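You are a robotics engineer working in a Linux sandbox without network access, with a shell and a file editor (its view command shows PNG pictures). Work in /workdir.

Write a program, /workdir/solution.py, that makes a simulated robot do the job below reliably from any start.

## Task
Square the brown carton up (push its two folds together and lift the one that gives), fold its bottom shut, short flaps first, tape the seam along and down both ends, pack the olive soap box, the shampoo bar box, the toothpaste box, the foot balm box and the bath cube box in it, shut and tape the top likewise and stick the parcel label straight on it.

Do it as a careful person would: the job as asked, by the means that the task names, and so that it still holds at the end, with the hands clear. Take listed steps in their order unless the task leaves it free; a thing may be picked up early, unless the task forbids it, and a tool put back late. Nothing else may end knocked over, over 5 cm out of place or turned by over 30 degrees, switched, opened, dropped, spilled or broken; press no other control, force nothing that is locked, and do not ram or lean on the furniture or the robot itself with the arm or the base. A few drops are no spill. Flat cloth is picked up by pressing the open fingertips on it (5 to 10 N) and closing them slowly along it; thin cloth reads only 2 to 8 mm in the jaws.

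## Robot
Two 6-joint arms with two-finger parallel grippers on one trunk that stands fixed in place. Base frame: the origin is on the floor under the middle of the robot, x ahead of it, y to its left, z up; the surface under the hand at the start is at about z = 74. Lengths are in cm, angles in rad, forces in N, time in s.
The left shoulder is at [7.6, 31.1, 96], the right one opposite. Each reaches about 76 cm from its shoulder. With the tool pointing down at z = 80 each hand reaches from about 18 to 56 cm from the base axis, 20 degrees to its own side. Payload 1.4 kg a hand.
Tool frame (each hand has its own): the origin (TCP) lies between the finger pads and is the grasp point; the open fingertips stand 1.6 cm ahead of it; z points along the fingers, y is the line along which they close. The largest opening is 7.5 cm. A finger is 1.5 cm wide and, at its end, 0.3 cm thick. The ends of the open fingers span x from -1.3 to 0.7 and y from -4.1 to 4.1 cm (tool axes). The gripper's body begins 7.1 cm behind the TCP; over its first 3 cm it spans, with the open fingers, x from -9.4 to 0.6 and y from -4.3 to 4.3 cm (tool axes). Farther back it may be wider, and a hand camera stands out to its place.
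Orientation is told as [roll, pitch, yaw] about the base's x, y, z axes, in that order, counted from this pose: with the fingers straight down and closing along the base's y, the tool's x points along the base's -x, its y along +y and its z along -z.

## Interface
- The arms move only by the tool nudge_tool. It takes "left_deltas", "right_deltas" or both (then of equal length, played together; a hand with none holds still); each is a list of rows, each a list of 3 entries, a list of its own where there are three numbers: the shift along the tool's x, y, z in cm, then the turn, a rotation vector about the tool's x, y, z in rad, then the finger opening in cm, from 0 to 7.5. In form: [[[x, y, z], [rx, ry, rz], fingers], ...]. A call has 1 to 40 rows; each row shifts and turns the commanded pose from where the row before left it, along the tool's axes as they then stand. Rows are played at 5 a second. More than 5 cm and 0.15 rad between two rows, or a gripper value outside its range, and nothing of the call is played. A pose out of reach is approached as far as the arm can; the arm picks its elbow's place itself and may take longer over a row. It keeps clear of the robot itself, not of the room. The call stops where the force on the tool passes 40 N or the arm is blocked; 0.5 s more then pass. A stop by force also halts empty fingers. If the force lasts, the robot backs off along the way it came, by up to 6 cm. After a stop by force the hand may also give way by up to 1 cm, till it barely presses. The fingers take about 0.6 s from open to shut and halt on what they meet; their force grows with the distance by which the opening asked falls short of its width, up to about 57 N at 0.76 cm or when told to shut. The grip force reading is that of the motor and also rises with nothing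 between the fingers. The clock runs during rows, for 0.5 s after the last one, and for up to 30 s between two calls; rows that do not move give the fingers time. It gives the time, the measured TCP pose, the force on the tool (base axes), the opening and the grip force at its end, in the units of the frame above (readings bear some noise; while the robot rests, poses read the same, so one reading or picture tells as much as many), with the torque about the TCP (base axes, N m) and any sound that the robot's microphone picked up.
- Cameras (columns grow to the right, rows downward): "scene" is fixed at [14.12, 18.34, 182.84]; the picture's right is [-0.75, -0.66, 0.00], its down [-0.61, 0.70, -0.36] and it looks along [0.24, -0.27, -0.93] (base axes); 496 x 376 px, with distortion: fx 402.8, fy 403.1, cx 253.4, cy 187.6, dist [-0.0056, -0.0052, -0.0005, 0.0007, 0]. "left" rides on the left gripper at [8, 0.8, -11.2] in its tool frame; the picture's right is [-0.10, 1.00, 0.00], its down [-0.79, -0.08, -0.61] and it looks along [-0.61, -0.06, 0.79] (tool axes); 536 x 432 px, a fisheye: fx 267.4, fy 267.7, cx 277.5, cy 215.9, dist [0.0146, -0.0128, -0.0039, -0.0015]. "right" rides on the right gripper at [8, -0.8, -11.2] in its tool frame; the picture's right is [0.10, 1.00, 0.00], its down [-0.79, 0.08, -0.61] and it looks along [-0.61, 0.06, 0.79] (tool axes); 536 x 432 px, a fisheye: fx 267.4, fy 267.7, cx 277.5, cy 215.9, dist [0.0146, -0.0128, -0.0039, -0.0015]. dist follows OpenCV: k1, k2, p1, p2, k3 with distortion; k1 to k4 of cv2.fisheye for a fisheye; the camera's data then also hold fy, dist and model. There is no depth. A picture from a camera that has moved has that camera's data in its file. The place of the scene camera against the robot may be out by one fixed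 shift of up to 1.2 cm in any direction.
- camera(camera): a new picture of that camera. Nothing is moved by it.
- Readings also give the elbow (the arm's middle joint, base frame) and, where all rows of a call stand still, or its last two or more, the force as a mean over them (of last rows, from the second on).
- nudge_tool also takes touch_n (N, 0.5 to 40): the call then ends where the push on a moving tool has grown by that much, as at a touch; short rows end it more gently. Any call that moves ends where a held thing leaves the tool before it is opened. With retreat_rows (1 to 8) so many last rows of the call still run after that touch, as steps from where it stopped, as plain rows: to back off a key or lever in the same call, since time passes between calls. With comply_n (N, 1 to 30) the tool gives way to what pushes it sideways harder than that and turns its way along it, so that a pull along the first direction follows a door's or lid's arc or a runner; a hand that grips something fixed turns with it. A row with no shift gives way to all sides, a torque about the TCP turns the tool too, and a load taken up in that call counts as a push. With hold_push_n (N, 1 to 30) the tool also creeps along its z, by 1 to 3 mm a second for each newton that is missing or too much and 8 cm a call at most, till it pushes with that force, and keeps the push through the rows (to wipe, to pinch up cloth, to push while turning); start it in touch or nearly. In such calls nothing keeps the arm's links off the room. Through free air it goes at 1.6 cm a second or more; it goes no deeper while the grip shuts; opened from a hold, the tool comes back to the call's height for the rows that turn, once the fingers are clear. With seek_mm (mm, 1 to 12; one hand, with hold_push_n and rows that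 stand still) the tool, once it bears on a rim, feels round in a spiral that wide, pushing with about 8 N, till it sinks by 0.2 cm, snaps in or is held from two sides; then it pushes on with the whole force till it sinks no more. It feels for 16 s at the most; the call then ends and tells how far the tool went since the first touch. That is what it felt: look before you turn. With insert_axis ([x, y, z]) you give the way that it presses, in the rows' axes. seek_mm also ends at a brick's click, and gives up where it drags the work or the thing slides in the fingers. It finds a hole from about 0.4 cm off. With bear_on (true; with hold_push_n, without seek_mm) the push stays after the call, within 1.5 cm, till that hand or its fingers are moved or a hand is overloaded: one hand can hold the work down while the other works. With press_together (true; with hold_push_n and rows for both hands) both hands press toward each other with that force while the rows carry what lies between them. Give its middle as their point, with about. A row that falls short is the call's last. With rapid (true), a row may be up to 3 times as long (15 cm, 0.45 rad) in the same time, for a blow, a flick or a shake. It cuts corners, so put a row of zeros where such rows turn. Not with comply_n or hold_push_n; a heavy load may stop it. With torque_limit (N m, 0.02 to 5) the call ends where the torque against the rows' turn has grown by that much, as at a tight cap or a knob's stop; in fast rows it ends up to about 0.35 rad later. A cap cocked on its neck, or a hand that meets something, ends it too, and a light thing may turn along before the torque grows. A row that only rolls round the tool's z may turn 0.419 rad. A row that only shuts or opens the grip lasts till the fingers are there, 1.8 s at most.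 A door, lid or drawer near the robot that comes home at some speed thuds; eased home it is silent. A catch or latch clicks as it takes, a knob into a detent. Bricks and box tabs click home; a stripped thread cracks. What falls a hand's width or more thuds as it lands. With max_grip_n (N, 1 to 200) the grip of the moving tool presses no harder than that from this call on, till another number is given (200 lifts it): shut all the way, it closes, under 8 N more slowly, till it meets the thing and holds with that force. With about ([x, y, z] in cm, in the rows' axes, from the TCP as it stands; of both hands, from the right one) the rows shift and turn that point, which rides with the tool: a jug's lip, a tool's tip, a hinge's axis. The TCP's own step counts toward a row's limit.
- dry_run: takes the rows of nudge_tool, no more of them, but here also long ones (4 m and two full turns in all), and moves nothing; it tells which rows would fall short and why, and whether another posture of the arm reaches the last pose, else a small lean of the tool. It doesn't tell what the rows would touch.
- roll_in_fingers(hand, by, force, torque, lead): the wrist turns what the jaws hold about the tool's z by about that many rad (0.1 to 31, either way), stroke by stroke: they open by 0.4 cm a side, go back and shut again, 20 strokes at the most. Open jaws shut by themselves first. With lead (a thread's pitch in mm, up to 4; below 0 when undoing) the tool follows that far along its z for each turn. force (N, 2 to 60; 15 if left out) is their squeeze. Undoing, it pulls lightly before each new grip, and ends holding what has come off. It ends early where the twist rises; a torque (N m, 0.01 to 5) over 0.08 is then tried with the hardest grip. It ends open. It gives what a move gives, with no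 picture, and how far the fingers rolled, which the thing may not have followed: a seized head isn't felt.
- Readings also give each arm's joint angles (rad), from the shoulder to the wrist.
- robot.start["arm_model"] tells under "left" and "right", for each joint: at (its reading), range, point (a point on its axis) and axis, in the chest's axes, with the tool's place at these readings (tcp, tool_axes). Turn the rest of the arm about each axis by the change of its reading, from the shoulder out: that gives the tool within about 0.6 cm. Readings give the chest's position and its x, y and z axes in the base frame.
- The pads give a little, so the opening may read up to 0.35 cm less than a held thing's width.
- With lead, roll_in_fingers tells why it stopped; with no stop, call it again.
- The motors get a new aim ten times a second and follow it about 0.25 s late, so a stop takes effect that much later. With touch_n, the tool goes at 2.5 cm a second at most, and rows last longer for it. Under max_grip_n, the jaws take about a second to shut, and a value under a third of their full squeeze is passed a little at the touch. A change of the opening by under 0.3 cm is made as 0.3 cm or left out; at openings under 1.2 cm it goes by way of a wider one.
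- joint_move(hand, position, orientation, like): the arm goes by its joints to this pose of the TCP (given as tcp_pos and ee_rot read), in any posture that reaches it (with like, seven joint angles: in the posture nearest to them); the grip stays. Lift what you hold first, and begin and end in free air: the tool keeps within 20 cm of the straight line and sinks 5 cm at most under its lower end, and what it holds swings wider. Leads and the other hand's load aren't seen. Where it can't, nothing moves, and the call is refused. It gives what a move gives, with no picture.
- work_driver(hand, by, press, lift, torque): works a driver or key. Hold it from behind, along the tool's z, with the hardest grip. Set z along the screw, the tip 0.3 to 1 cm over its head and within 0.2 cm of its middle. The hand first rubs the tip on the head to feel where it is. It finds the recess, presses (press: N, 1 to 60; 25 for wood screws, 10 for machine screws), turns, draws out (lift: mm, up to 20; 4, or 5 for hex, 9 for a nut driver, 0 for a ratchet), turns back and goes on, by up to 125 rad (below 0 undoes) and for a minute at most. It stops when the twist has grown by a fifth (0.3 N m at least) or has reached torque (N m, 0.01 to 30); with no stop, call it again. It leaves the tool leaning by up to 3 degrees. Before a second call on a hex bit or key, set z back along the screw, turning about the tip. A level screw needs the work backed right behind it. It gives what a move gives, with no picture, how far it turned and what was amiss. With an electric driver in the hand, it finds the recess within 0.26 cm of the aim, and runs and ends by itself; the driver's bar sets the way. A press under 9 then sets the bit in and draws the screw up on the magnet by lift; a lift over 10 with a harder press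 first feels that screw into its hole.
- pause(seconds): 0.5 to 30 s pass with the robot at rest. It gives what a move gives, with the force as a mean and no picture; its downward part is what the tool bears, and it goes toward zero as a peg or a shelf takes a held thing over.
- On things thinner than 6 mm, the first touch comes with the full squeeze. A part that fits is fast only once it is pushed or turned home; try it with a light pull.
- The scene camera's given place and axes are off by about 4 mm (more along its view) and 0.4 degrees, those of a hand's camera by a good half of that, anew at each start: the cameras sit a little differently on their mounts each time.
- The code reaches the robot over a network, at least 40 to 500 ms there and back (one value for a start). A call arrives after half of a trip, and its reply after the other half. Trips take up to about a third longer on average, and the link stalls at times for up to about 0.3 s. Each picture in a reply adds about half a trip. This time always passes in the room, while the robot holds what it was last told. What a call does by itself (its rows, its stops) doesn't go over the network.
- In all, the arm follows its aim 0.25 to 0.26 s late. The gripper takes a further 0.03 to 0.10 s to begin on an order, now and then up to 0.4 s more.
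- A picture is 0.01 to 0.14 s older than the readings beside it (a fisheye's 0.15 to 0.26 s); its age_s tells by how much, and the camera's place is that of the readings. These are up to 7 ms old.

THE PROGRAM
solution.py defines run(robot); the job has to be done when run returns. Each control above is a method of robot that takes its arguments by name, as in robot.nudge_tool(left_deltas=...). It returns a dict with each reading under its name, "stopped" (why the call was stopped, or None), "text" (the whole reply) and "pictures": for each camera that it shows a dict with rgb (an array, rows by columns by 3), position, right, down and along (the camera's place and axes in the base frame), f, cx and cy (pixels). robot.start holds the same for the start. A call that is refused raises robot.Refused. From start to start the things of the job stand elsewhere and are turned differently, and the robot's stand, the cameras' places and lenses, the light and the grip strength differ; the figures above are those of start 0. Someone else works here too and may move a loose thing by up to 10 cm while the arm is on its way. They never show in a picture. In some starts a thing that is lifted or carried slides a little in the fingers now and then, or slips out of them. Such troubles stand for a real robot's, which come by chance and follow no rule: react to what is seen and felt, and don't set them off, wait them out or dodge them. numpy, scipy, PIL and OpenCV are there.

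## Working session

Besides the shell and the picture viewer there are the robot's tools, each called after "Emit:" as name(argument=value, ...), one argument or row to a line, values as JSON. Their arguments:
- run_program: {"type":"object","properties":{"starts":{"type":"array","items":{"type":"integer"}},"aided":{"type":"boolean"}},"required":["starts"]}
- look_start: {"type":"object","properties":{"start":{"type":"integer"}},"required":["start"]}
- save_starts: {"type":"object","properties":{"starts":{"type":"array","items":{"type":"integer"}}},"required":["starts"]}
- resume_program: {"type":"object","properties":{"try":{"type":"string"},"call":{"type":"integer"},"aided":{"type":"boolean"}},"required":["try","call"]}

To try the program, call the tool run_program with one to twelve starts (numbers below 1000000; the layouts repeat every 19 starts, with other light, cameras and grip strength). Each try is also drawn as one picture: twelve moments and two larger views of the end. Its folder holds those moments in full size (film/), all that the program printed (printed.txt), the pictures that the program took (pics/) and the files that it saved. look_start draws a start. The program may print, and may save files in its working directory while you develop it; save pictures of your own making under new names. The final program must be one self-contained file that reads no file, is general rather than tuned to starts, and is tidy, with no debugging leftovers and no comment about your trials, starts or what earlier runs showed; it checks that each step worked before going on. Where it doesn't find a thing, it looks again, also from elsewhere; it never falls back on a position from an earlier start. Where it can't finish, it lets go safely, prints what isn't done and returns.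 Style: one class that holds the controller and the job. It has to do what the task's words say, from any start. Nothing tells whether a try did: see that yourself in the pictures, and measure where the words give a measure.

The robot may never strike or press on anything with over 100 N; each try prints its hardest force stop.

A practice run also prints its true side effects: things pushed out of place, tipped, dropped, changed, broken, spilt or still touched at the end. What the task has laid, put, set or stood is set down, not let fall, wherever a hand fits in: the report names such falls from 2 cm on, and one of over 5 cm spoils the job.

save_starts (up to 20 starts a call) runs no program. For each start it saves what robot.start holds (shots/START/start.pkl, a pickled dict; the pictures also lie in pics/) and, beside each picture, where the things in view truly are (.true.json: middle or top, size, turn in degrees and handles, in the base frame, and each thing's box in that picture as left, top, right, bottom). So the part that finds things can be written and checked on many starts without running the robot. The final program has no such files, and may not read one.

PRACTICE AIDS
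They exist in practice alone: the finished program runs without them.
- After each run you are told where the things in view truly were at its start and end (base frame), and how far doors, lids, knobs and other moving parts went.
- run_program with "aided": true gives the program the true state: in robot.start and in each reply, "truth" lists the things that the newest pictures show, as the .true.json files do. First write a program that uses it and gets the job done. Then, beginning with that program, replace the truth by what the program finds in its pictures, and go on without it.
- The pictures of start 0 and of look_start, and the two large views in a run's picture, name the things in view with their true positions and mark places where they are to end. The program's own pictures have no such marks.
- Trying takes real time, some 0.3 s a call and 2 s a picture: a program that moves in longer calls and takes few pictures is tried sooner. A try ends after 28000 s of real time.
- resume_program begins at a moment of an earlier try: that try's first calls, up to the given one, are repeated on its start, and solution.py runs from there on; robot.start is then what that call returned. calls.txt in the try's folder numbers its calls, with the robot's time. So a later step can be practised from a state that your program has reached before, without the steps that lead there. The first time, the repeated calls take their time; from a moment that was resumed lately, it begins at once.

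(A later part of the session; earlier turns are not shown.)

```bash
cd /workdir; cat src/e_job.py
```

```text
    # ---------------------------------------------------------------- squaring and turning the carton

    def start_job(self):
        self.carton = self.table = self.spots = self.gun_home = None
        self.poses, self.packed = {}, []
        self.carrying = dict.fromkeys(SIDE)

    @staticmethod
    def site(name):
        return np.array(SITES[name][:2]), SITES[name][2]

    def is_at(self, name, cm=2.5, degrees=7):
        place, yaw = self.site(name)
        return (np.linalg.norm(self.carton.centre[:2] - place) < cm
                and abs(wrapped(bearing(self.carton.R[:, 0]) - yaw, 180)) < degrees)

    def note(self, tube):
        """Takes the carton to be there and in that shape."""
        self.carton, parts = tube, panels(tube)
        spread = (corners(parts) - tube.centre) @ tube.R
        low, high = spread.min(0), spread.max(0)
        self.blocks.update({"carton": [Block(tube.centre + tube.R @ (low + high) / 2, tube.R, (high - low) / 2)],
                            "walls": parts[:8], "short flaps": parts[8::2], "long flaps": parts[9::2]})

    def square_up(self):
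        """Pushes the two folds together, lifts the right one and bends the walls up."""
        flat = self.carton
        u = flat.R[:, 0]
        v = np.cross(UP, u)
        fold = {hand: np.array([*(flat.centre - 19.5 * side * u)[:2], TABLE]) for hand, side in SIDE.items()}

        def prop(out, z=0.0, push=None, lean=30):
            return fingertip(fold["left"] - out * u + z * UP, leaning(u, lean, -v), 0.0, push)

        def lifter(out, z, push=None, lean=18):
            return fingertip(fold["right"] + out * u + z * UP, leaning(-u, lean, -v), 0.0, push)

        def arc(angle, press, drive=3.0, radius=16.1):
            spoke = turned(v, -angle) @ u
            return lifter(radius * spoke @ u - 16.1, 0.3 + radius * spoke[2], drive * np.cross(spoke, v) - press * spoke)

        def bend(*steps):
            aims = [arc(*step) for step in steps]
            self.move(left=[prop(0, 0, max(-aim.push @ u, 2) * u - 1.5 * UP, np.interp(step[0], [55, 85], [30, 39]))
                            for step, aim in zip(steps, aims)], right=aims, step=1.5)

        def span():
            return np.linalg.norm(self.point("left") - self.point("right"))

        self.travel(left=prop(2.5, 4), right=lifter(2.5, 4))
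        for height, lean, force in ((0.72, 18, 24), (0.3, -12, 27), (0.85, 18, 27), (0.55, 18, 30), (0.0, -12, 30)):
            self.move(left=[prop(2.3, 0.5), prop(2.3, 0, -2 * UP)],
                      right=[lifter(2.3, 0.5, None, lean), lifter(2.3, 0, -2 * UP, lean)], step=1.5)
            z = self.point("right")[2] - TABLE + height
            asked = z + 0.5
            for _ in range(3 if height else 0):
                self.move(right=lifter(2.3, asked, None, lean))
                error = self.point("right")[2] - TABLE - z
                if abs(error) < 0.08:
                    break
                asked -= error
            self.move(left=[prop(0, 0, -1.5 * UP), prop(0, 0, 6 * u - 1.5 * UP)],
                      right=[lifter(0, z, None, lean), lifter(0, z, -6 * u, lean)], step=0.8)
            apart = span()
            for hand in SIDE:
                fold[hand] += (self.point(hand) - fold[hand]) @ u * u
            self.move(left=[prop(0, 0, f * u - 1.5 * UP) for f in (12, force)],
                      right=[lifter(-0.2, z + h, -f * unit(39 * u + h * UP), lean) for f, h in ((12, 2), (force, 3.5))],
                      step=1.5, rest=2)
            self.dbg("pop")  #dbg
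            bend((25, 16, 1.5), (40, 10, 2.5))
            print("   span", F([apart, span()]))  #dbg
            if span() < apart - 1.2:
                break
            self.move(left=[prop(0, 0, 8 * u), prop(0, 0, 4 * u), prop(2, 1)],
                      right=[lifter(-0.3, 4, -8 * u), lifter(0, 0.6, -4 * u), lifter(2, 1.5)], step=1.5)
        else:
            raise Trouble("the carton does not open")
        bend((55, 8), (70, 8), (82, 8), (94, 8))
        self.wait(5)
        self.dbg("up")  #dbg
        bend((80, 4, 1.5), (65, 2, 0.5), (50, 0, 0), (40, 0, 0, 17.5))
        self.move(left=[prop(2, 0.5), prop(5, 6)], right=self.shifted("right", 4 * u + 3 * UP))
        centre = (fold["left"] + fold["right"]) / 2 + WIDE * (np.cos(np.radians(44)) - 1) * u
        self.note(on_table(flat._replace(centre=centre, shear=44.0)))

    def stand_up(self, place, yaw):
        """Takes the lying carton by the upper flap that is next to be shut, and stands it with that flap on top."""
        start, sag, ways = self.carton, 7.0, {}
        upper = 1 if start.R[2, 1] > 0 else 3
        axis = start.R[:, 2]
        hinge = np.cross(axis, UP)
        pivot = np.array([*start.centre[:2], TABLE]) + ((corners(panels(start)) - start.centre) @ axis).min() * axis

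        def carried(tilt, t=0.0, lift=0.0, swing=0.0, goal=place):
            raised = pivot + turned(hinge, tilt) @ (start.centre - pivot)
            R = turned(UP, t * swing) @ turned(hinge, tilt + (90 - tilt) * t) @ start.R
            return on_table(start._replace(centre=(1 - t) * raised + t * np.array([*goal, 0.0]), R=R), lift)

        def way(bend, swing, goal):
            stages = [(carried(share * (bend - sag)), share * sag) for share in (0, 0, 0.33, 0.67, 1)]
            stages += [(carried(bend - sag, t, lift, swing, goal), bent) for t, lift, bent in
                       ((0, 2.5, sag), *((t, 3.2, sag) for t in (0.2, 0.4, 0.6, 0.8)), (1, 2.2, sag), (1, 0, 2))]
            return [(side_of(tube, upper)[0], flap_of(tube, upper, -bent).R) for tube, bent in stages]

        def body_clears(along, sweep, bend, side):
            flap, balls = flap_of(start, upper), hand_balls(3.0)
            balls = balls[balls[:, 2] < -6]
            R = flap.R @ turned(AHEAD, sweep) @ frame(-UP, [0, side, 0])
            centres = flap.centre + flap.R @ [0, along, 1.4] + balls[:, :3] @ np.array([R.T, (turned(hinge, bend) @ R).T])
            return min((block_distance(block, centres) - balls[:, 3]).min() for block in panels(start)[8:]) > 0.2

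        def plan(hand, grip, swing, goal):
            along, sweep, bend, side = grip
            if (bend, swing, goal) not in ways:
                ways[bend, swing, goal] = way(bend, swing, goal)
            stages = ways[bend, swing, goal]
            gaps = [7.5, *(0.8 + 4.3 * np.sin(np.radians(share * bend)) for share in (1, 0.9, 0.55, 0.2)), *[0.0] * 7]
            aims = [Aim(crease + R @ [0, along, 5.3 + 0.1 * min(k, 4)],
                        stages[max(k, 4)][1] @ turned(AHEAD, sweep) @ frame(-UP, [0, side, 0]), gap)
                    for k, ((crease, R), gap) in enumerate(zip(stages, gaps))]
            return [aims[0]._replace(p=aims[0].p - 6 * aims[0].R[:, 2]), *aims, Aim(aims[-1].p + 4.5 * UP, aims[-1].R, 4.0)]

        swing = wrapped(yaw - bearing(start.R[:, 0]), 180)
        middle = (start.centre - side_of(start, upper)[0]) @ flap_of(start, upper).R[:, 1]
        goals = [(np.hypot(x, y) / 20, tuple(np.add(place, (x, y)))) for x, y in ((0, 0), (-3, 3), (-3, -3))
                 if not x or self.table_margin([np.add(place, (x, y))]) > 10]
        grips = [(cost, grip) for cost, grip in
                 choices(graded((-7, -3.5, 0, 3.5, 7), middle, 8), graded(range(-60, 61, 15), 0, 120),
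                         graded((10, 20, 30, 40, 50), 10, 20), graded((1, -1))) if body_clears(*grip)]
        options = choices(grips, graded((swing, swing / 2, swing - np.copysign(180, swing)), swing, 100), goals)
        hand, option = self.choose(SIDE, plan, options, "stand the carton up", ignore=CARTON)
        aims = plan(hand, *option)
        self.travel(**{hand: aims[0]})
        self.move(**{hand: aims[1]}, step=2.0)
        self.move(**{hand: aims[2]}, rest=1, max_grip_n=200)
        self.move(**{hand: aims[3:6]}, step=1.5)
        self.fingers(hand, 0.0, max_grip_n=40)
        self.dbg("gripped", hand)  #dbg
        if self.opening(hand) < 0.12:
            raise Trouble("the carton's flap is not in the fingers")
        self.carrying[hand] = "carton", None
        self.move(**{hand: aims[6:-2]}, step=2.5, turn=0.09)
        self.dbg("turned", hand)  #dbg
        self.carrying[hand] = None
        self.move(**{hand: aims[-2]}, step=0.8)
        self.dbg("down", hand)  #dbg
        self.fingers(hand, 4.0)
        self.move(**{hand: aims[-1]}, step=2.0)
        self.note(carried(0, 1, 0, *option[-2:]))

    def ends(self, tube, first=0):
        """Which of two facing sides of the carton each hand is to work on."""
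        leftmost = max((first, first + 2), key=lambda k: side_of(tube, k)[0][1])
        return {"left": leftmost, "right": (leftmost + 2) % 4}

    def lead_by_flaps(self, short, *legs):
        """Takes the standing carton by two facing flaps through stages, and rests after each leg but the last."""
        start, stages = self.carton, [tube for leg in legs for tube in leg]
        sides = self.ends(stages[len(stages) // 2 - 1], 0 if short else 1)

        def plan(hand, side, sweep, bend, offset):
            def grasp(tube, gap, back=0.0):
                crease, (out, along, up) = side_of(tube, sides[hand])[0], flap_of(tube, sides[hand], -bend).R.T
                R = turned(along, 1.4 * back * (bend > 0)) @ turned(out, sweep) @ frame(-up, side * along)
                return Aim(crease + offset * along + 5.8 * up - bend * 0.1 * (gap > 0) * out + back * UP, R, gap)

            return [grasp(start, 4.5, 4.8), grasp(start, 4.5), *(grasp(tube, 0.0) for tube in stages),
                    grasp(stages[-1], 3.2), grasp(stages[-1], 3.2, 4.8)]

        options = choices(graded((1, -1)), graded(range(-50, 51, 10), 0, 60), graded((0, 5, 10, 15), 0, 20),
                          graded((0,) if short else (-7, -3.5, 0, 3.5, 7), 0, 30))
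        chosen = self.choose_pair(plan, options, "take the carton by its flaps", CARTON)
        aims = {hand: iter(plan(hand, *chosen[hand])) for hand in SIDE}

        def following(count):
            return {hand: list(itertools.islice(aims[hand], count)) for hand in SIDE}

        self.travel(**following(1))
        self.move(**following(1), step=2.0)
        self.move(**{hand: self.aim[hand]._replace(gap=0.0) for hand in SIDE}, rest=4, max_grip_n=45)
        self.dbg("gripped", *SIDE)  #dbg
        if min(self.opening(hand) for hand in SIDE) < 0.12:
            raise Trouble("the carton's flaps are not in the fingers")
        for leg in legs:
            self.move(**following(len(leg)), step=2.0, turn=0.08)
            self.dbg("led", *SIDE)  #dbg
            if leg is not legs[-1]:
                self.wait(10)
        self.move(**following(1), rest=2)
        self.move(**following(1), step=2.0)
        self.note(stages[-1])

    def on_the_way(self, place, yaw, t, shear):
        """The standing carton, so far on its way to a place."""
        start = self.carton
        return start._replace(centre=(1 - t) * start.centre + t * np.array([*place, start.centre[2]]), shear=shear,
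                              R=turned(UP, t * wrapped(yaw - bearing(start.R[:, 0]), 180)) @ start.R)

    def shear_square(self, place, yaw):
        """Bends the standing carton past square, so that it stays square, and sets it there."""
        shear = self.carton.shear
        most = 138 if shear < 90 else 65
        past = [self.on_the_way(place, yaw - 0.35 * (angle - 90), 1, angle) for angle in np.linspace(90, most, 3)]
        self.lead_by_flaps(True, [self.on_the_way(place, yaw, 0.5, (shear + 90) / 2), *past], past[1::-1])

    def swing_round(self, place, yaw):
        self.lead_by_flaps(False, [self.on_the_way(place, yaw, t, 90.0) for t in (0.25, 0.5, 0.75, 1)])

    def tip_over(self):
        """Lays the standing carton on its side: the left hand pushes, the right one stops its foot and lets it down."""
        _, d, n = self.seam()
        start = self.carton
        shift = next((far for far in range(4, 11) if self.table_margin([(start.centre + (far - 21) * n)[:2]]) > 5.5), 11)
        half, height = WIDE + CARD, 2 * HINGE[1] + FLAP + CARD / 2
        foot = np.array([*start.centre[:2], TABLE]) + (shift - half) * n

        def tipped(angle):
            turn = turned(d, -angle)
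            return start._replace(centre=foot + turn @ (start.centre + shift * n - foot), R=turn @ start.R)

        def stop(hand, spin, lean, sweep):
            R = tilted(spin, lean, sweep, n)
            return [fingertip(foot + along * n + z * UP, R, 0.0)
                    for along, z in ((-shift - 3.5, 4.0), (-shift - 2, 1.6), (-0.3, 1.6), (-4, 3.0))]

        def tip(hand, option, angle, off=0.0):
            spot = ((2 * half + 0.3 + off) * n + (height - 2.0) * UP if hand == "left" else
                    (2 * half - 4.5) * n + (height + 1.8 + off) * UP)
            return fingertip(foot + turned(d, -angle) @ spot, tilted(*option, -SIDE[hand] * n), 0.0)

        def plan(hand, *option):
            return [tip(hand, option, angle, 1.5) for angle in
                    ((0, 20, 35, 50, 50, 50) if hand == "left" else (20, 20, 35, 50, 70, 90))]

        options = choices(graded(range(0, 360, 30)), graded(range(20, 71, 10), 50, 80), graded(range(-45, 46, 15), 0, 90))
        self.blocks["walls"] = [panels(tipped(17))[k] for k in range(12)]
        stopping = stop("right", *self.choose(["right"], lambda *o: stop(*o)[2:], options, "stop the carton's foot",
                                              ignore=("carton", "short flaps", "long flaps"), need=-0.5, enough=0.5)[1])
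        self.note(start)
        chosen = self.choose_pair(plan, options, "tip the carton", CARTON, count=20)

        def both(*angles):
            return {hand: [tip(hand, chosen[hand], angle) for angle in angles] for hand in SIDE}

        self.travel(left=tip("left", chosen["left"], 0, 3.0), right=stopping[0])
        self.move(right=stopping[1:3], step=1.2)
        self.dbg("slid", "right")  #dbg
        self.move(left=both(0, 7, 14, 19)["left"], step=1.0)
        self.dbg("tilted", *SIDE)  #dbg
        self.note(tipped(19))
        self.move(right=stopping[3], step=2.0)
        self.travel(right=tip("right", chosen["right"], 19, 2.0), ignore=("carton",))
        self.move(**both(*range(22, 51, 7)), step=1.2)
        self.dbg("over", *SIDE)  #dbg
        self.move(right=both(58, 66, 74, 82, 90)["right"], step=1.2)
        self.dbg("down", *SIDE)  #dbg
        self.move(left=self.shifted("left", 4 * UP + 2 * n), right=tip("right", chosen["right"], 88, 4.0))
        self.note(on_table(tipped(90)))
```

```bash
cd /workdir; cat src/f_flaps.py
```

```text
    # ---------------------------------------------------------------- shutting and taping

    def at_flap(self, k, posture, bent, push=0.0, off=0.0, along=0.0):
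        """The aim that has the shut fingertips on the outside of a flap that is bent in so far."""
        spin, lean, sweep = posture
        crease, out = side_of(self.carton, k)
        flap = flap_of(self.carton, k, bent).R
        lean = min(lean, np.interp(bent, [10, 90], [80, 25]) if k % 2 else 171 - bent)
        R = tilted(spin, lean, sweep * np.interp(bent, [60, 130], [1, 0.3]), -out)
        radius = 5.6 if k % 2 else 6.3
        edge = TIP + np.array([0.75, 0.3, 0.0]) * np.clip(-5 * flap[:, 0] @ R, -1, 1)
        spot = crease + radius * flap[:, 2] + (0.2 + off) * flap[:, 0] + along * self.seam()[1]
        return fingertip(spot, R, 0.0, -push * flap[:, 0], edge)

    def folding(self, angles):
        """Flaps that go through these angles, for each side its own, as obstacles that give way to the fingertips."""
        ways = [[flap_of(self.carton, k, bent) for bent in way] for k, way in angles.items()]
        return [Block(np.array([[flap.centre - 2.0 * flap.R[:, 0]] for flap in way]),
                      np.array([flap.R for flap in way]), way[0].half) for way in ways]

    def shut_short_flaps(self, **last):
        """Pushes the short flaps in and creases them, each hand to its last angle."""
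        tube, sides = self.carton, self.ends(self.carton)

        def way(hand, count):
            return np.minimum(np.linspace(0, max(last.values()), count), last[hand])

        def plan(hand, *posture):
            return [self.at_flap(sides[hand], posture, 0, 0, 3.0),
                    *(self.at_flap(sides[hand], posture, bent, 4.5) for bent in way(hand, 6))]

        self.blocks["short flaps"] = self.folding({sides[hand]: [0, *way(hand, 6)] for hand in SIDE})
        try:
            chosen = self.choose_pair(plan, FLAP_POSTURES, "fold the short flaps", ("carton", "walls", *BOXES),
                                      need=1.0, enough=2.0, count=20)
        finally:
            self.note(tube)

        def both(steps):
            return {hand: [self.at_flap(sides[hand], chosen[hand], *step) for step in steps(hand)] for hand in SIDE}

        self.travel(**both(lambda hand: [(0, 0, 3.0)]))
        self.move(**both(lambda hand: [(bent, min(4.5, bent / 5)) for bent in way(hand, 12)]), step=1.3)
        self.dbg("pushed", *SIDE)  #dbg
        self.wait(10)
        self.move(**both(lambda hand: [(last[hand] - back, 0, off) for back, off in
                                       ((12, 0), (30, 0), (45, 0), (58, 0), (60, 2))]), step=2.0)
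        flaps = {sides[hand]: 0.75 * (last[hand] - 25) for hand in SIDE}
        self.note(tube._replace(flaps=tuple(flaps.get(k, 0) for k in range(4))))

    def pin_short_flap(self):
        """Presses the right short flap onto the boxes, hard enough to hold the carton still. Gives the way back."""
        top, d, across = self.seam()

        def plan(_, *posture):
            return [fingertip(top + along * d - 2.3 * across + z * UP, tilted(*posture, d), 0.0, -push * UP)
                    for along, z, push in ((-13, 6, 0), (-8.6, 4, 0), (-8.6, 0, 8), (-8.6, -1.2, 22))]

        self.blocks["long flaps"] += [flap_of(self.carton, self.ends(self.carton, 1)["left"], bent) for bent in (25, 50, 70, 90)]
        options = choices(graded(range(0, 360, 15)), graded(range(-20, 21, 10), 10, 100), graded(range(-20, 21, 10), 0, 50))
        aims = plan("right", *self.choose(["right"], plan, options, "hold the short flap down",
                                          ignore=("carton", "walls", "short flaps", *BOXES), enough=1.5)[1])
        self.travel(right=aims[0])
        self.move(right=aims[1:], step=1.5)
        self.dbg("pinned", "right")  #dbg
        return aims[1::-1]

    def slipperiness(self, hand, k, along, posture):
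        """How readily the fingertips slide on a long flap that they push, for the way the arm gives."""
        aim, flap = self.at_flap(k, posture, 15, 0, 0, along), flap_of(self.carton, k, 15).R
        levers = joint_torques(self.arms[hand], self.solved(hand, [aim])[0][0], aim.p + aim.R @ aim.at, flap[:, [2, 0]])
        give = levers.T @ (levers / STIFFNESS[:, None])
        steadiness = np.linalg.eigvalsh(np.linalg.pinv(give) + 1.25 * np.array([[0, 1], [1, 0]]))[0]
        return max(1.8 - steadiness, 0) + 5 * abs(give[0, 1])

    def shut_long_flaps(self):
        """Pushes the long flaps in: together, or the far one first while a short flap that stands up is held down."""
        tube, sides = self.carton, self.ends(self.carton, 1)
        steps = [(0, 0, 3.0), (0, 0, 0), (6, 2, 0), (12, 5, 0), *((bent, 8.5, 0) for bent in range(20, 91, 10)), (90, 16, 0)]
        back = [(75, 0, 0), (55, 0, 0), (45, 0, 2)]

        def aims(hand, option, part):
            return [self.at_flap(sides[hand], option[1], *step, option[0]) for step in part]

        def plan(hand, *option):
            return aims(hand, option, steps[:1] + steps[1::2])

        def push(hands, alongs):
            self.blocks["long flaps"] = self.folding({sides[hand]: [0] + [s[0] for s in steps[1::2]] for hand in hands})
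            postures = choices(graded(range(0, 360, 20)), graded(range(40, 81, 10)), graded(range(-60, 61, 15), 0, 150))
            options = {hand: sorted((cost + self.slipperiness(hand, sides[hand], *option), option)
                                    for cost, option in choices(alongs, postures)) for hand in hands}
            rules = dict(ignore=("carton", "walls", "short flaps", *BOXES), enough=2.0)
            try:
                if len(hands) == 2:
                    chosen = self.choose_pair(plan, options, "fold the long flaps", need=1.0, count=30, **rules)
                else:
                    chosen = dict([self.choose(hands, plan, options[hands[0]], "fold a long flap", **rules)])
            finally:
                self.note(self.carton)
            print("      slip", [F(self.slipperiness(h, sides[h], *o), 2) for h, o in chosen.items()])  #dbg
            print("      lead", [F(np.linalg.norm(self.command(h, aims(h, o, steps[-1:])[0])[0] - aims(h, o, steps[-1:])[0].p)) for h, o in chosen.items()])  #dbg
            self.travel(**{hand: aims(hand, option, steps[:1]) for hand, option in chosen.items()})
            for part in (steps[1:4], steps[4:6], steps[6:9], steps[9:]):
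                self.move(**{hand: aims(hand, option, part) for hand, option in chosen.items()}, step=1.5)
                self.dbg("pushed", *chosen)  #dbg
            return chosen

        if tube.shut:
            away = self.pin_short_flap()
            chosen = push(["left"], graded((-5, -3.5), -5, 5))
            self.note(tube._replace(flaps=tuple(0 if k == sides["right"] else 90 for k in range(4))))
            self.move(right=away, step=2.5)
            chosen.update(push(["right"], graded((-5, -3.5, -2), chosen["left"][0], 5)))
        else:
            chosen = push(SIDE, graded((0,)))
        self.wait(2)
        self.move(**{hand: aims(hand, option, back) for hand, option in chosen.items()}, step=2.0)
        self.note(tube._replace(flaps=(90, 50, 90, 50)))

    def seam(self):
        """The middle of the shut carton's top, the way along the seam toward the left, and the way across it."""
        d = self.carton.R[:, 0] * np.sign(self.carton.R[1, 0])
        return self.carton.centre + (HINGE[1] + CARD / 2) * UP, d, np.cross(d, UP)

    def hold_seam(self):
        """Presses both long flaps down with the left hand's two fingers."""
        top, d, _ = self.seam()

        def plan(hand, slant):
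            return [fingertip(top + 7.5 * d + z * UP, leaning(-d, slant, d), gap, -push * UP, np.array([0.4, 0.0, 1.6]))
                    for z, gap, push in ((9, 7.5, 0), (4.5, 7.5, 0), (2.8, 6.6, 8), (0.1, 5.6, 16))]

        option = self.choose(["left"], plan, choices(graded(range(0, 51, 10), 30, 40)), "hold the flaps down",
                             ignore=CARTON)[1]
        aims = plan("left", *option)
        self.travel(left=aims[0], ignore=("carton",))
        self.move(left=aims[1:], step=1.2, rest=2)
        self.note(self.carton._replace(flaps=(90, 90, 90, 90)))

    def roller(self, along, height, lean, forward=0.0, down=0.0, aside=0.0):
        """The aim that has the gun's roller there at the seam, its handle leaning forward, with that push."""
        top, d, across = self.seam()
        R = turned(d, 3.5) @ turned(across, -lean) @ np.column_stack([-UP, -d, -across])
        spot = top + along * d + height * UP + (aside + self.roller_offset) * across
        return self.gun_aim(spot - R @ GUN_ROLLER, R)._replace(push=forward * d - down * UP)

    def roll(self, *steps, step=1.5):
        """Takes the roller through these steps. Gives where it is then read: along the seam and over the top."""
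        self.move(right=[self.roller(*s) for s in steps], step=step, turn=0.08)
        self.dbg_roller(steps[-1])  #dbg
        top, d, _ = self.seam()
        off = self.point("right", self.aim["right"].at) - top
        return off @ d, off[2]

    def side_hold(self):
        """Aims for the left hand to press on the carton's top from the side, out of the gun's way."""
        top, d, across = self.seam()

        def plan(hand, along, spin, lean, sweep):
            R = tilted(spin, lean, sweep, -across)
            return [fingertip(top + along * d + 6.3 * across + z * UP, R, 0.0, -push * UP)
                    for z, push in ((3, 0), (0, 16))]

        later = self.solved("right", [self.roller(*s) for s in ((-2, 1.2, -5), (4, 1.2, 20), (10, 1.2, 42),
                                                                (13, -6, 50), (19, -6, 35))])[0]
        options = choices(graded((-3, 0, 3), 0, 20), graded(range(0, 360, 45)), graded(range(0, 46, 15), 30, 100),
                          graded(range(-45, 46, 15), 0, 100))
        found = self.ranked("left", plan, options, (*CARTON, "arm"), count=60)
        if not found:
            raise Trouble("there is no way to hold the carton for the tape")
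        return max(found, key=lambda f: f[0] + min(2.5, self.arms_apart(
            "right", later, self.solved("left", f[2])[0][1], None, 0.0).min()))[2]

    def tape(self):
        """Lays one strip up the right end, along the seam and down the left end, and pulls it off there."""
        d = self.seam()[1]
        end, leg = LONG + CARD + 1.2, 7.0
        self.roller_offset = 0.0
        steady = self.side_hold()
        self.travel(right=self.roller(-end - 3.5, 4, 8))
        self.hold_seam()
        self.dbg("hold", "left")  #dbg
        self.roll((-8, 4, -5), step=2.5)
        self.dbg_pictures()  #dbg
        _, level = self.roll((-8, 3.5, -5, 0, 0, -5.5), (-8, 1.2, -5, 0, 3, -5.5))
        self.roll((-8, level + 2, -5, 0, 0, -5.5), (-end - 3.5, level + 2, 6), (-end - 3.5, level - leg, -5), step=2.0)
        wall, _ = self.roll((-end, level - leg, -5), (-end, level - leg, -5, 4.5))
        self.dbg_pictures()  #dbg
        _, z = self.roll((wall, level - leg, -5, 7), (wall, level - 3.3, -5, 7, -1))
        self.roll((wall, 2 * level - 5.3 - z, -5, 6.5, -1))
        self.roll((wall, level - 2, -5, 0.8))
        for over in (0.7, 1.4, 2.1):
            along, z = self.roll((wall, level + over, -5, 0.5, -0.5), (wall + 2, level + over, -5, 0, -0.5))
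            if along > wall + 1.4:
                break
        else:
            raise Trouble("the roller does not get onto the carton")
        self.roll((along, level, -5, 0.3, 2), (along, level, -5, 0.5, 9))
        self.roll((wall + 9.5, level, -5, 1.5, 12))
        self.dbg_pictures()  #dbg
        self.move(left=self.shifted("left", 3 * UP + 1 * d))
        self.travel(left=steady[0]._replace(gap=0.0))
        self.move(left=steady[1], step=1.2)
        self.dbg("steady", "left")  #dbg
        far = wall + 2 * end
        self.roll((far - 10, level, 20, 1.5, 10), (far - 5.5, level, 42, 1, 9), step=2.0)
        self.dbg_pictures()  #dbg
        _, level = self.roll((far - 4, level, 50, 1, 7.5))
        for along in np.arange(far - 2.4, far + 3.5, 0.8):
            wall, z = self.roll((along, level, 50, 1, 7))
            if z < level - 1.2:
                break
        else:
            raise Trouble("the roller does not get off the carton")
        self.roll((wall, z, 50), (wall, level - 2.6, 50))
        wall, _ = self.roll((wall - 1.5, level - 2.6, 50, -3, 0.8))
        self.roll((wall, level - 2.4, 50, -5, 0.8), (wall, level - leg - 0.6, 50, -5, 1))
        self.dbg_pictures()  #dbg
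        self.roll((wall, level - leg, 50), (wall + 1.5, level - leg, 40))
        for out in (3, 5, 7, 9, 11):
            self.roll((wall + out, level - leg + 0.3 * out, 30))
            if "snap" in self.last["text"]:
                break
        self.move(left=steady[0])
```

```bash
cd /workdir; cat src/g_boxes.py src/h_clear.py
```

```text
    # ---------------------------------------------------------------- the boxes

    @staticmethod
    def box_grip(box, quarter, pitch, offset, twist=0.0):
        """The tool's pose at a box, and the box's width between the fingers."""
        x = turned(UP, 90 * quarter) @ box.R[:, 0]
        R = turned(UP, twist) @ leaning(x, pitch, x)
        spot = box.centre + offset * x + (box.half[2] - 0.3) * UP
        return Aim(spot, R, 7.5), 2 * box.half[1 - quarter % 2]

    @staticmethod
    def before(aim, share):
        """An aim on the way to a grip, from which the hand's camera sees the box."""
        return aim._replace(p=aim.p + share * (2.5 * UP - 5.5 * aim.R[:, 2]))

    @staticmethod
    def as_load(box, aim):
        r = box.half.min()
        spread = [np.linspace(r - half, half - r, int(half / r + 0.99)) for half in box.half]
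        centres = (box.centre + np.array(list(itertools.product(*spread))) @ box.R.T - aim.p) @ aim.R
        return Load(np.column_stack([centres, np.full(len(centres), r + 0.2)]), (box.centre - aim.p) @ aim.R, 0.7)

    def box_grips(self, name, hand, twists=(0,)):
        """The ways in which a hand can take a box, the best first."""
        box = self.blocks[name][0]

        def plan(_, *option):
            aim = self.box_grip(box, *option)[0]
            return [self.before(aim, 1.0), self.before(aim, 0.5), aim, aim._replace(p=aim.p + 6 * UP)]

        spare = min(box.half[0] - 1.6, 2.6)
        options = choices(graded((0, 1, 2, 3) if box.half[0] < 3 else (0, 2)), graded(range(-50, 21, 10), -20, 200),
                          graded((-spare, 0, spare), 0, 10), graded(twists, 0, 25))
        return self.ranked(hand, plan, options, (name,), need=0.2, enough=1.0, count=len(options))

    def pick(self, hand, name, grip):
        """Takes a box and lifts it."""
        aim = self.box_grip(self.blocks[name][0], *grip)[0]
        self.travel(**{hand: self.before(aim, 1.0)}, rest=2)
        self.confirm(name, hand)
        box = self.blocks[name][0]
        aim, width = self.box_grip(box, *grip)
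        self.move(**{hand: [self.before(aim, 0.6), aim]}, step=2.0)
        self.fingers(hand, 0.0, rest=5, max_grip_n=14)
        self.dbg("picked " + name, hand)  #dbg
        if abs(self.opening(hand) - width) > 0.6:
            raise Trouble(f"the {name} is not in the fingers")
        self.held[hand], self.carrying[hand] = self.as_load(box, self.box_grip(box, *grip[:3])[0]), (name, grip)
        del self.blocks[name]
        self.move(**{hand: self.shifted(hand, 6 * UP)}, step=2.0)

    def let_go(self, hand, name, box, gap):
        self.held[hand] = self.carrying[hand] = None
        self.fingers(hand, gap)
        self.blocks[name], self.poses[name] = [box], np.array([*box.centre[:2], bearing(box.R[:, 0])])

    def pack(self, name):
        """Sets a box down at its place in the carton, leaning so that the hand keeps to the carton's middle."""
        hand, box = "left", self.blocks[name][0]
        along, side, inner, roll, height = PLACES[name]
        _, d, across = self.seam()
        floor = np.array([*self.carton.centre[:2], TABLE + 2 * CARD + height])

        def setting(grip, tilt, up, share=1.0, back=0.0):
            aim, width = self.box_grip(box, *grip[:3])
            lying = turned(UP, bearing(d) - bearing(box.R[:, 0]) - 90 * grip[0])
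            turn = turned(d, -side * roll * share) @ turned(across, tilt) @ lying
            low = ((corners([box]) - box.centre) @ turn[2]).min()
            aside = side * (inner + width / 2) * across
            centre = floor + (along - back) * d + share * aside * np.cos(np.radians(1.6 * roll)) + (up - low) * UP
            flat = Block(floor + along * d + aside + box.half[2] * UP, lying @ box.R, box.half)
            return Aim(centre + turn @ (aim.p - box.centre), turn @ aim.R, width + 1.1), flat

        def plan(_, grip, tilt, back):
            return [setting(grip, tilt, *step)[0] for step in
                    ((0.5,), (2, 1, back), (4.5, 1, back), (7.5, 0.75, back), (10.5, 0.5, back), (19.3 - height, 0.3, back))]

        grips = [(-score, option) for score, option, _ in self.box_grips(name, hand)]
        options = choices(grips, graded((-8, -4, 0, 4, 8), 0, 40), graded((0, -0.8), 0, 10))
        option = self.choose([hand], plan, options, "pack the " + name, ignore=("carton", *BOXES), need=0.1, enough=3)[1]
        aims = plan(hand, *option)
        print("      clear", [self.nearest(hand, a) for a in aims], "tcp", F([(aims[0].p - floor) @ v for v in (d, across, UP)]))  #dbg
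        self.pick(hand, name, option[0])
        self.travel(left=aims[-1]._replace(gap=0.0))
        self.move(left=[aim._replace(gap=0.0) for aim in aims[-2::-1]], step=2.0)
        self.dbg("set " + name, hand)  #dbg
        self.let_go(hand, name, setting(*option[:2], 0)[1], aims[0].gap)
        self.move(left=[self.shifted(hand, 2.5 * UP), *aims[3:]])

    def put_aside(self, hand, name):
        """Sets a box down in a free spot: beside the site with the left hand, or within that hand's reach."""
        box = level_block(*self.poses[name][:2], TABLE + BOXES[name][2] / 2, BOXES[name], self.poses[name][2])

        def lying(spot, turn):
            return level_block(*spot[:2], box.centre[2], BOXES[name], bearing(spot - SHOULDERS["left"]) + turn)

        def cost(spot, turn):
            points = outline([lying(spot, turn)], 3.0)
            if hand == "left" and points[:, 1].min() < 19 or self.table_margin([spot[:2]]) < box.half[0] + 3:
                return np.inf
            far = {each: np.linalg.norm((spot - SHOULDERS[each])[:2]) for each in SIDE}
            return (max(6 - self.room(points, (name,)), 0) ** 2 / 9 + abs(turn) / 60
                    + (abs(far["left"] - 42) if hand == "left" else max(far.values()) - 45) / 12)

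        def setting(grip, spot, turn, half):
            aim, flat = self.box_grip(box, *grip[:3])[0], lying(spot, turn + half - 90 * (grip[0] % 2))
            return Aim(flat.centre + flat.R @ box.R.T @ (aim.p - box.centre), flat.R @ box.R.T @ aim.R, 7.5), flat

        def plan(_, grip, place, half):
            aim = setting(grip, *place, half)[0]
            return [aim, aim._replace(p=aim.p + 6 * UP)]

        if self.held[hand]:
            grips = [(0.0, self.carrying[hand][1])]
        else:
            twists = (0, -15, 15) + (-24, 24) * int(box.half[1] < 2)
            grips = [(-score, option) for score, option, _ in self.box_grips(name, hand, twists)[:6]]
        places = sorted(((cost(spot, turn), (tuple(spot), turn)) for spot in self.spots for turn in (0, -30, 30, -60, 60)))
        options = choices(grips, [place for place in places[:60] if place[0] < 4], graded((0, 180)))
        option = self.choose([hand], plan, options, "move the " + name, ignore=(name,), need=0.3, enough=1.0)[1]
        if not self.held[hand]:
            self.pick(hand, name, option[0])
        down, over = plan(hand, *option)
        self.travel(**{hand: over._replace(gap=0.0)})
        self.move(**{hand: down._replace(gap=0.0)}, step=2.0)
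        self.let_go(hand, name, setting(option[0], *option[1], option[2])[1], 7.5)
        self.move(**{hand: over})
        self.dbg_thing(name, self.poses[name])  #dbg

    # ---------------------------------------------------------------- making room

    def room(self, points, ignore=()):
        """The least distance of these points from the things."""
        return min(block_distance(block, points).min() for name, blocks in self.blocks.items()
                   if name not in (*ignore, "robot") for block in blocks)

    def table_margin(self, points):
        return min(cv2.pointPolygonTest(self.table, (float(x), float(y)), True) for x, y in points)

    def drag(self, name):
        """Presses on a box that is too far off to be taken, and draws it nearer."""
        box = self.blocks[name][0]

        def plan(hand, toward, far, *posture):
            R = tilted(*posture, unit((box.centre - SHOULDERS[hand]) * [1, 1, 0]))
            top, way = box.centre + box.half[2] * UP, heading(toward)
            return [fingertip(top + along * way + z * UP, R, 0.0, -push * UP + pull * way) for along, z, push, pull in
                    ((0, 3, 0, 0), (0, 0, 4, 0), (far, 0, 4, 2), (far, 3, 0, 0))]

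        def cost(toward, far):
            points = outline([box]) + np.linspace(0.3, 1, 4)[:, None, None] * far * heading(toward)
            nearest = np.linalg.norm((box.centre + far * heading(toward) - SHOULDERS["left"])[:2])
            return nearest / 5 + 3 * max(1.5 - self.room(points, (name,)), 0)

        ways = sorted((cost(toward, far), (toward, far)) for toward in range(60, 241, 15) for far in (5, 8, 11))
        options = [(price, (*way, *posture)) for price, (way, *posture) in
                   choices(ways[:6], graded((180, 0)), graded(range(30, 76, 5), 30, 60), graded((0,)))]
        hand, option = self.choose(SIDE, plan, options, "reach the " + name, ignore=(name,), enough=1.0)
        aims = plan(hand, *option)
        self.travel(**{hand: aims[0]})
        self.move(**{hand: aims[1:]}, step=1.2)
        self.locate(name)

    def fetch(self, name):
        """Brings a box to the left of the site, if need be by way of the right hand."""
        for _ in range(4):
            try:
                return self.put_aside("left", name)
            except NoWay:
                self.park("left")
            try:
                if np.linalg.norm(self.poses[name][:2] - SHOULDERS["left"][:2]) < 52:
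                    raise NoWay
                self.put_aside("right", name)
                self.park("right")
            except NoWay:
                self.drag(name)
        raise Trouble(f"the {name} cannot be fetched")

    def clear_site(self, wait=False):
        """Moves the boxes that are in the carton's way, and those that are far off."""
        def far(name):
            return np.linalg.norm(self.poses[name][:2] - SHOULDERS["left"][:2])

        for name in sorted(set(BOXES) - set(self.packed), key=far):
            if corners(self.blocks[name])[:, 1].min() < 17 or far(name) > 58:
                try:
                    self.fetch(name)
                except NoWay:
                    if not wait:
                        raise

    def place_flat(self):
        """Brings the flat carton to where both hands reach its folds."""
        def cost(pose):
            sweep = moved([level_block(0, 0, 78, (39, 26, 8)), level_block(0, 0, 78, (52, 8, 8))], *pose)
            off = (pose - [*place, yaw + 2.5 * (pose[0] - place[0])]) / [4.0, 6.0, 5.0]
            return off @ off + max(2.5 - self.room(outline(sweep), CARTON), 0) ** 2

        place, yaw = self.site("flat")
        best = min((np.array([*place + [x, y], yaw + 2.5 * x]) for x in (-3.5, -2, 0, 2) for y in range(-4, 11, 2)), key=cost)
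        for _ in range(3):
            self.locate("flat")
            if cost(self.poses["flat"]) < cost(best) + 1.2:
                return
            self.slide_flat(best[:2], best[2])
        self.locate("flat")

    def slide_flat(self, place, yaw):
        """Presses on the flat carton with both hands and slides it to a place, round what is in the way."""
        start = self.carton
        shift, swing = np.array([*(place - start.centre[:2]), 0.0]), wrapped(yaw - bearing(start.R[:, 0]))

        def slid(x, y, turn):
            return start._replace(centre=start.centre + shift * [x, y, 0], R=turned(UP, turn * swing) @ start.R)

        def way(via):
            return [slid(*shares) for shares in (*np.linspace(0, via, 4)[1:], *np.linspace(via, 1, 4)[1:])]

        def worth(via):
            rooms = [min(self.room(outline(panels(tube)), CARTON), 3.0) for tube in way(via)]
            return sum(rooms) - np.abs(np.array(via) - 0.5).sum()

        stages = way(max(itertools.product((0.5, 0.0, 1.0), repeat=3), key=worth))

        def plan(hand, along, *posture):
            def pressing(tube, z, push):
                spot = np.array([*(tube.centre - SIDE[hand] * along * tube.R[:, 0])[:2], TABLE + 3 * CARD + z])
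                R = tube.R @ start.R.T @ tilted(*posture, heading(-40 * SIDE[hand]))
                return fingertip(spot, R, 2.0, -push * UP)

            aims = [pressing(tube, 0, 7) for tube in (start, *stages)]
            pulls = [b._replace(push=b.push + 2.2 * unit(b.p + b.R @ TIP - a.p - a.R @ TIP + 1e-6))
                     for a, b in itertools.pairwise(aims)]
            return [pressing(start, 4, 0), aims[0], *pulls, aims[-1], pressing(stages[-1], 0, 0), pressing(stages[-1], 4, 0)]

        options = choices(graded((8, 12, 16), 12, 30), graded((0, 180)), graded(range(0, 51, 10), 0, 60), graded((0,)))
        chosen = self.choose_pair(plan, options, "slide the flat carton", CARTON, need=0.0, enough=0.0)
        aims = {hand: plan(hand, *chosen[hand]) for hand in SIDE}
        self.travel(**{hand: aims[hand][0] for hand in SIDE})
        self.confirm("flat", "scene")
        self.move(**{hand: aims[hand][1] for hand in SIDE}, step=1.5)
        self.dbg("pressed", *SIDE)  #dbg
        self.move(**{hand: aims[hand][2:-3] for hand in SIDE}, step=1.5, rest=2)
        self.dbg("slid", *SIDE)  #dbg
        self.move(**{hand: aims[hand][-3:] for hand in SIDE}, step=1.5)
        self.set_pose("flat", [*place, yaw])
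```

```bash
cd /workdir; cat src/i_gun.py src/j_label.py src/y_job.py; cat w/e42.py build.py
```

```text
    # ---------------------------------------------------------------- the tape gun

    @staticmethod
    def gun_aim(centre, R, lean=18, side=1, gap=0.0):
        """The tool at the gun's handle, leaning toward its nose; for taping, with the camera on that side (1)."""
        hold = leaning(AHEAD, lean, side * AHEAD)
        return Aim(centre + R @ GUN_GRIP, R @ hold, gap, None, hold.T @ (GUN_ROLLER - GUN_GRIP))

    def at_gun(self, pose, grip, *heights, gap=0.0):
        """The aims at and over the gun as it lies there."""
        return [self.gun_aim(np.array([*pose[:2], 76.9 + z]), turned(UP, pose[2]), *grip, gap) for z in heights]

    def take_gun(self, grip=(18, 1), lift=8):
        self.travel(right=self.at_gun(self.poses["gun"], grip, 8, gap=6.0), rest=2)
        self.confirm("gun", "right")
        if self.gun_home is None:
            self.gun_home = self.poses["gun"]
        self.move(right=self.at_gun(self.poses["gun"], grip, 4, 0, gap=6.0), step=2.0)
        self.fingers("right", 3.2, rest=1, max_grip_n=200)
        self.fingers("right", 0.0)
        self.dbg("gun", "right")  #dbg
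        if abs(self.opening("right") - 2.2) > 0.4:
            raise Trouble("the tape gun's handle is not in the fingers")
        hold = self.gun_aim(np.zeros(3), np.eye(3), *grip)
        balls = np.column_stack([(GUN_BALLS[:, :3] - hold.p) @ hold.R, GUN_BALLS[:, 3]])
        self.held["right"] = Load(balls, (np.array([1.0, 0.0, -0.3]) - hold.p) @ hold.R, 4.5)
        self.carrying["right"] = "gun", grip
        del self.blocks["gun"]
        self.move(right=self.at_gun(self.poses["gun"], grip, lift), step=2.0)

    def lay_gun(self, pose, lift=7):
        over, near, down = self.at_gun(pose, self.carrying["right"][1], lift, 1.5, 0)
        self.travel(right=over)
        self.move(right=near, step=2.0)
        self.move(right=down._replace(push=-5.5 * UP), step=0.5)
        self.held["right"] = self.carrying["right"] = None
        self.move(right=down)
        self.fingers("right", 6.0)
        self.set_pose("gun", pose)
        self.move(right=self.shifted("right", 8 * UP))
        self.dbg_thing("gun", pose)  #dbg

    def shift_gun(self, pose):
        """Lays the gun there, by whichever grip serves both places."""
        def plan(_, *grip):
            return [aim for place in (self.poses["gun"], pose) for aim in self.at_gun(place, grip, 8, 0, gap=6.0)]

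        options = choices(graded((10, 20, 30, 40), 20, 40), graded((-1, 1)))
        self.take_gun(self.choose(["right"], plan, options, "move the tape gun", ignore=("gun", "table", *CARTON))[1], 4)
        self.lay_gun(pose, 4)

    def ready_gun(self):
        """Sees to it that the gun lies out of the way, and such that the hand can take it for taping."""
        def plan(_, *pose):
            return self.at_gun(pose, (18, 1), 8, 0, gap=6.0)

        def fits(pose, slack):
            points = outline(moved(bulk_of("gun"), *pose)[::8], 4.0)
            return (self.rate("right", plan("right", *pose), ("gun", "table", *CARTON))[0] > 0.02 + 0.06 * slack
                    and block_distance(site, points).min() > 2 * slack and self.room(points, ("gun",)) > 3 * slack - 1
                    and (not slack or self.table_margin([pose[:2]]) > min(margin, 6)))

        home = self.poses["gun"]
        site = level_block(*self.site("flat")[0], TABLE, (36, 52, 20))
        margin = self.table_margin([home[:2]])
        if not fits(home, 0):
            options = choices(graded(range(-12, 13, 3), 0, 10), graded(range(-21, 10, 3), 0, 10), graded(range(0, 71, 5), 0, 40))
            pose = next((home + change for _, change in options if fits(home + change, 1)), None)
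            if pose is None:
                raise Trouble("there is no room for the tape gun")
            self.shift_gun(pose)

    def return_gun(self):
        """Lays the gun back where it was."""
        for _ in range(3):
            self.locate("gun")
            off = self.poses["gun"] - self.gun_home
            if np.hypot(*off[:2]) < 2.0 and abs(wrapped(off[2])) < 12:
                return
            self.shift_gun(self.gun_home)
        raise Trouble("the tape gun does not come to lie where it was")

    # ---------------------------------------------------------------- the label

    @staticmethod
    def pinch(spot, way, posture, gap=0.0):
        """The aim that has the fingertips over and under a level sheet, whose far end lies that way."""
        skew, pitch, side = posture
        z = turned(UP, skew) @ way
        return fingertip(spot, turned(np.cross(UP, way), pitch) @ frame(z, side * np.cross(UP, z)), gap)

    def peeling(self, posture):
        """The aims that take the label by its free end and draw it off the feeder."""
        middle, way = np.array([*self.poses["feeder"][:2], 81.5]), heading(self.poses["feeder"][2])
        return [self.pinch(middle - (4 + back) * way + z * UP, way, posture, gap) for back, z, gap in
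                ((7, 1.5, 2.5), (3.5, 0, 2.5), (0, 0, 2.5), (3, 1, 0.0), (8, 7, 0.0), (9, 13, 0.0))]

    def label_place(self, side):
        """The label's middle, on a long flap of the shut carton."""
        return self.seam()[0] + 3.0 * side * self.carton.R[:, 1]

    def laying(self, posture, side, end):
        """The aims that set the label's far end on the carton, lower it and draw the fingers off it."""
        way = end * self.seam()[1]
        far = self.label_place(side) + LABEL[0] / 2 * way
        steps = [(45, 0, 4, 0.0), *((angle, 0, 0, 0.0) for angle in (45, 35, 25, 15, 8)),
                 (8, 0, 0.7, 1.5), (8, 5, 0.7, 1.5), (8, 5, 5, 1.5)]
        return [self.pinch(far - (9.5 * heading(angle)[0] + back) * way + (9.5 * heading(angle)[1] + z) * UP, way, posture, gap)
                for angle, back, z, gap in steps]

    def fetch_label(self):
        """Takes the label off the feeder and lays it on the carton."""
        self.locate("feeder")
        postures = choices(graded(range(-30, 31, 10), 0, 60), graded((20, 27, 34), 27, 20), graded((-1, 1)))
        postures = [(-score, option) for score, option, _ in
                    self.ranked("right", lambda _, *o: self.peeling(o), postures, ("feeder",), count=len(postures))]
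        options = choices(postures, graded((1, -1), 1, 2), graded((-1, 1)))
        option = self.choose(["right"], lambda _, *o: self.laying(*o), options, "lay the label", ignore=CARTON)[1]
        self.travel(right=self.peeling(option[0])[0], rest=2)
        self.confirm("feeder", "right")
        aims = self.peeling(option[0])
        self.move(right=aims[1:3], step=1.2, rest=1)
        self.fingers("right", 0.0, rest=5, max_grip_n=30)
        self.dbg_label("pinched")  #dbg
        self.move(right=aims[3:], step=1.2)
        self.dbg_label("peeled")  #dbg
        droop = self.aim["right"].R.T @ (heading(self.poses["feeder"][2]) - 0.8 * UP)
        self.held["right"] = Load(np.array([(*(TIP + far * droop), 3.0) for far in (3, 6)]), TIP, 0.0)
        aims = self.laying(*option)
        self.travel(right=aims[0], ignore=CARTON[:1])
        self.held["right"] = None
        self.dbg_label("over")  #dbg
        self.move(right=aims[1:6], step=1.0, rest=1)
        self.dbg_label("laid")  #dbg
        self.move(right=aims[6], rest=3)
        self.move(right=aims[7:], step=1.0)
        self.dbg_label("left")  #dbg
        return self.label_place(option[1])

    def press_label(self, middle):
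        """Presses the label on, from its middle out."""
        d = self.seam()[1]

        def plan(_, spin, lean):
            R = tilted(spin, lean, 0, d)
            return [fingertip(middle + along * d + z * UP, R, 4.0, -push * UP) for along in (0, 4.3, -4.3)
                    for z, push in ((2, 0), (0, 0), (0, 12), (0, 0), (2, 0))]

        options = choices(graded((0, 180)), graded(range(-30, 31, 10), 0, 40))
        hand, option = self.choose(SIDE, plan, options, "press the label on", ignore=CARTON)
        aims = plan(hand, *option)
        self.travel(**{hand: aims[0]}, ignore=CARTON[:1])
        self.move(**{hand: aims[1:]}, step=1.2)
        self.dbg_label("pressed")  #dbg

    # ---------------------------------------------------------------- the job

    def withdraw(self):
        """Sets down what the hands carry, lets go of all else and takes the hands away."""
        for hand in SIDE:
            self.take_up(hand, self.aim[hand].gap)
            if self.carrying[hand] and self.opening(hand) < 1.2 and self.carrying[hand][0] != "label":
                self.held[hand] = self.carrying[hand] = None
        for hand in SIDE:
            if not self.carrying[hand] and np.abs(self.joints(hand) - PARKED).max() > 0.1:
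                self.fingers(hand, 7.5 if self.opening(hand) > 1.2 else 3.0)
                back = [self.shifted(hand, by) for by in (2 * UP - 4 * self.aim[hand].R[:, 2], 5 * UP)]
                back = [aim for aim in back if self.rate(hand, [aim])[0] > 0.02]
                if back:
                    self.move(**{hand: back[0]}, step=1.5)
        for hand in SIDE:
            if self.carrying[hand] and self.carrying[hand][0] == "gun":
                self.lay_gun(self.poses["gun"])
            elif self.carrying[hand] and self.carrying[hand][0] in BOXES:
                self.put_aside(hand, self.carrying[hand][0])
        self.park()

    def look_over(self):
        """Finds the carton and the loose things anew."""
        self.park()
        view = self.look("scene")
        for name in ("gun", *BOXES):
            if name not in self.packed:
                self.locate(name, view)
        if self.carton.shear < 10:
            self.locate("flat", view)
        else:
            self.see_carton(*tumbled(self.carton), flaps=25)

    def make_room(self):
        self.ready_gun()
        self.clear_site(wait=True)
        self.place_flat()
        self.clear_site()

    def open_carton(self):
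        """Squares the carton up and stands it on the site with its bottom flaps on top."""
        for _ in range(8):
            tube, (place, yaw) = self.carton, self.site("fold")
            if tube.R[2, 2] > 0.5:
                if abs(tube.shear - 90) < 4:
                    return
                self.shear_square(place, yaw)
            elif tube.shear > 22:
                self.stand_up(place, yaw + 12)
            else:
                self.place_flat()
                self.square_up()
            self.park()
            self.see_carton(tube)
        raise Trouble("the carton does not stay square")

    def bring_to(self, name):
        for _ in range(3):
            if self.is_at(name):
                return
            tube = self.carton
            self.swing_round(*self.site(name))
            self.park()
            self.see_carton(tube)

    def fold_shut(self):
        """Folds the flaps at the upper end, the short ones first."""
        for more in (0, 5, 8):
            self.bring_to("fold")
            if self.carton.shut:
                self.shut_short_flaps(left=152 + more, right=108)
            else:
                self.shut_short_flaps(left=152 + more, right=152 + more)
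            self.park()
            self.see_carton()
            self.bring_to("tape")
            self.shut_long_flaps()
            self.park()
            if min(self.see_carton(flaps=20).flaps[1::2]) > 30:
                return
        raise Trouble("the long flaps do not go down")

    def tape_shut(self):
        """Tapes the seam at the upper end."""
        self.locate("gun")
        self.ready_gun()
        self.take_gun()
        self.tape()
        self.park("left")
        self.lay_gun(self.poses["gun"])
        self.park()
        if min(self.see_carton(flaps=20).flaps[1::2]) < 75:
            raise Trouble("the tape does not hold the flaps")
        self.dbg_inspect()  #dbg

    def turn_over(self):
        """Stands the carton on its taped bottom."""
        if not self.carton.shut:
            self.note(self.carton._replace(R=self.carton.R * [1, -1, -1], shear=90.0, shut=True, flaps=(0, 0, 0, 0)))
        for _ in range(5):
            if self.carton.R[2, 2] > 0.5:
                return
            if self.carton.R[2, 2] < -0.5:
                self.tip_over()
            else:
                self.stand_up(*self.site("pack"))
            self.park()
            self.see_carton(*tumbled(self.carton))
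        raise Trouble("the carton does not come to stand on its bottom")

    def pack_boxes(self):
        self.clear_site()
        self.bring_to("pack")
        for name in PLACES:
            if name not in self.packed:
                try:
                    self.pack(name)
                except NoWay:
                    self.fetch(name)
                    self.pack(name)
                self.packed.append(name)
                self.dbg_packed()  #dbg

    def stick_label(self):
        self.press_label(self.fetch_label())
        self.park()
        self.dbg_inspect()  #dbg

def run(robot):
    stages(robot, [("survey", Dev.survey), ("room", Dev.make_room), ("open", Dev.open_carton), ("fold1", Dev.fold_shut), ("tape1", Dev.tape_shut),
                   ("turn", Dev.turn_over), ("pack", Dev.pack_boxes), ("fold2", Dev.fold_shut), ("tape2", Dev.tape_shut), ("gun", Dev.return_gun), ("label", Dev.stick_label)])
"""usage: build.py extra.py [state.pkl]   (dev build)  |  build.py final"""
import sys, glob, base64, zlib, pickle
parts = sorted(glob.glob('/workdir/src/[a-y]_*.py'))
s = "".join(open(p).read() for p in parts)
if sys.argv[1] == 'final':
    s += open('/workdir/src/z_run.py').read()
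    s = ''.join(l for l in s.splitlines(True) if '#dbg' not in l)
else:
    st = ''
    if len(sys.argv) > 2:
        raw = open(sys.argv[2], 'rb').read()
        st = base64.b64encode(zlib.compress(raw)).decode()
        print('resume at call', pickle.loads(raw)[:2])
    s += open('/workdir/src/dev.py').read() + f"\nSTATE = '{st}'\n" + open(sys.argv[1]).read()
compile(s, 'solution.py', 'exec')
open('/workdir/solution.py', 'w').write(s)
```

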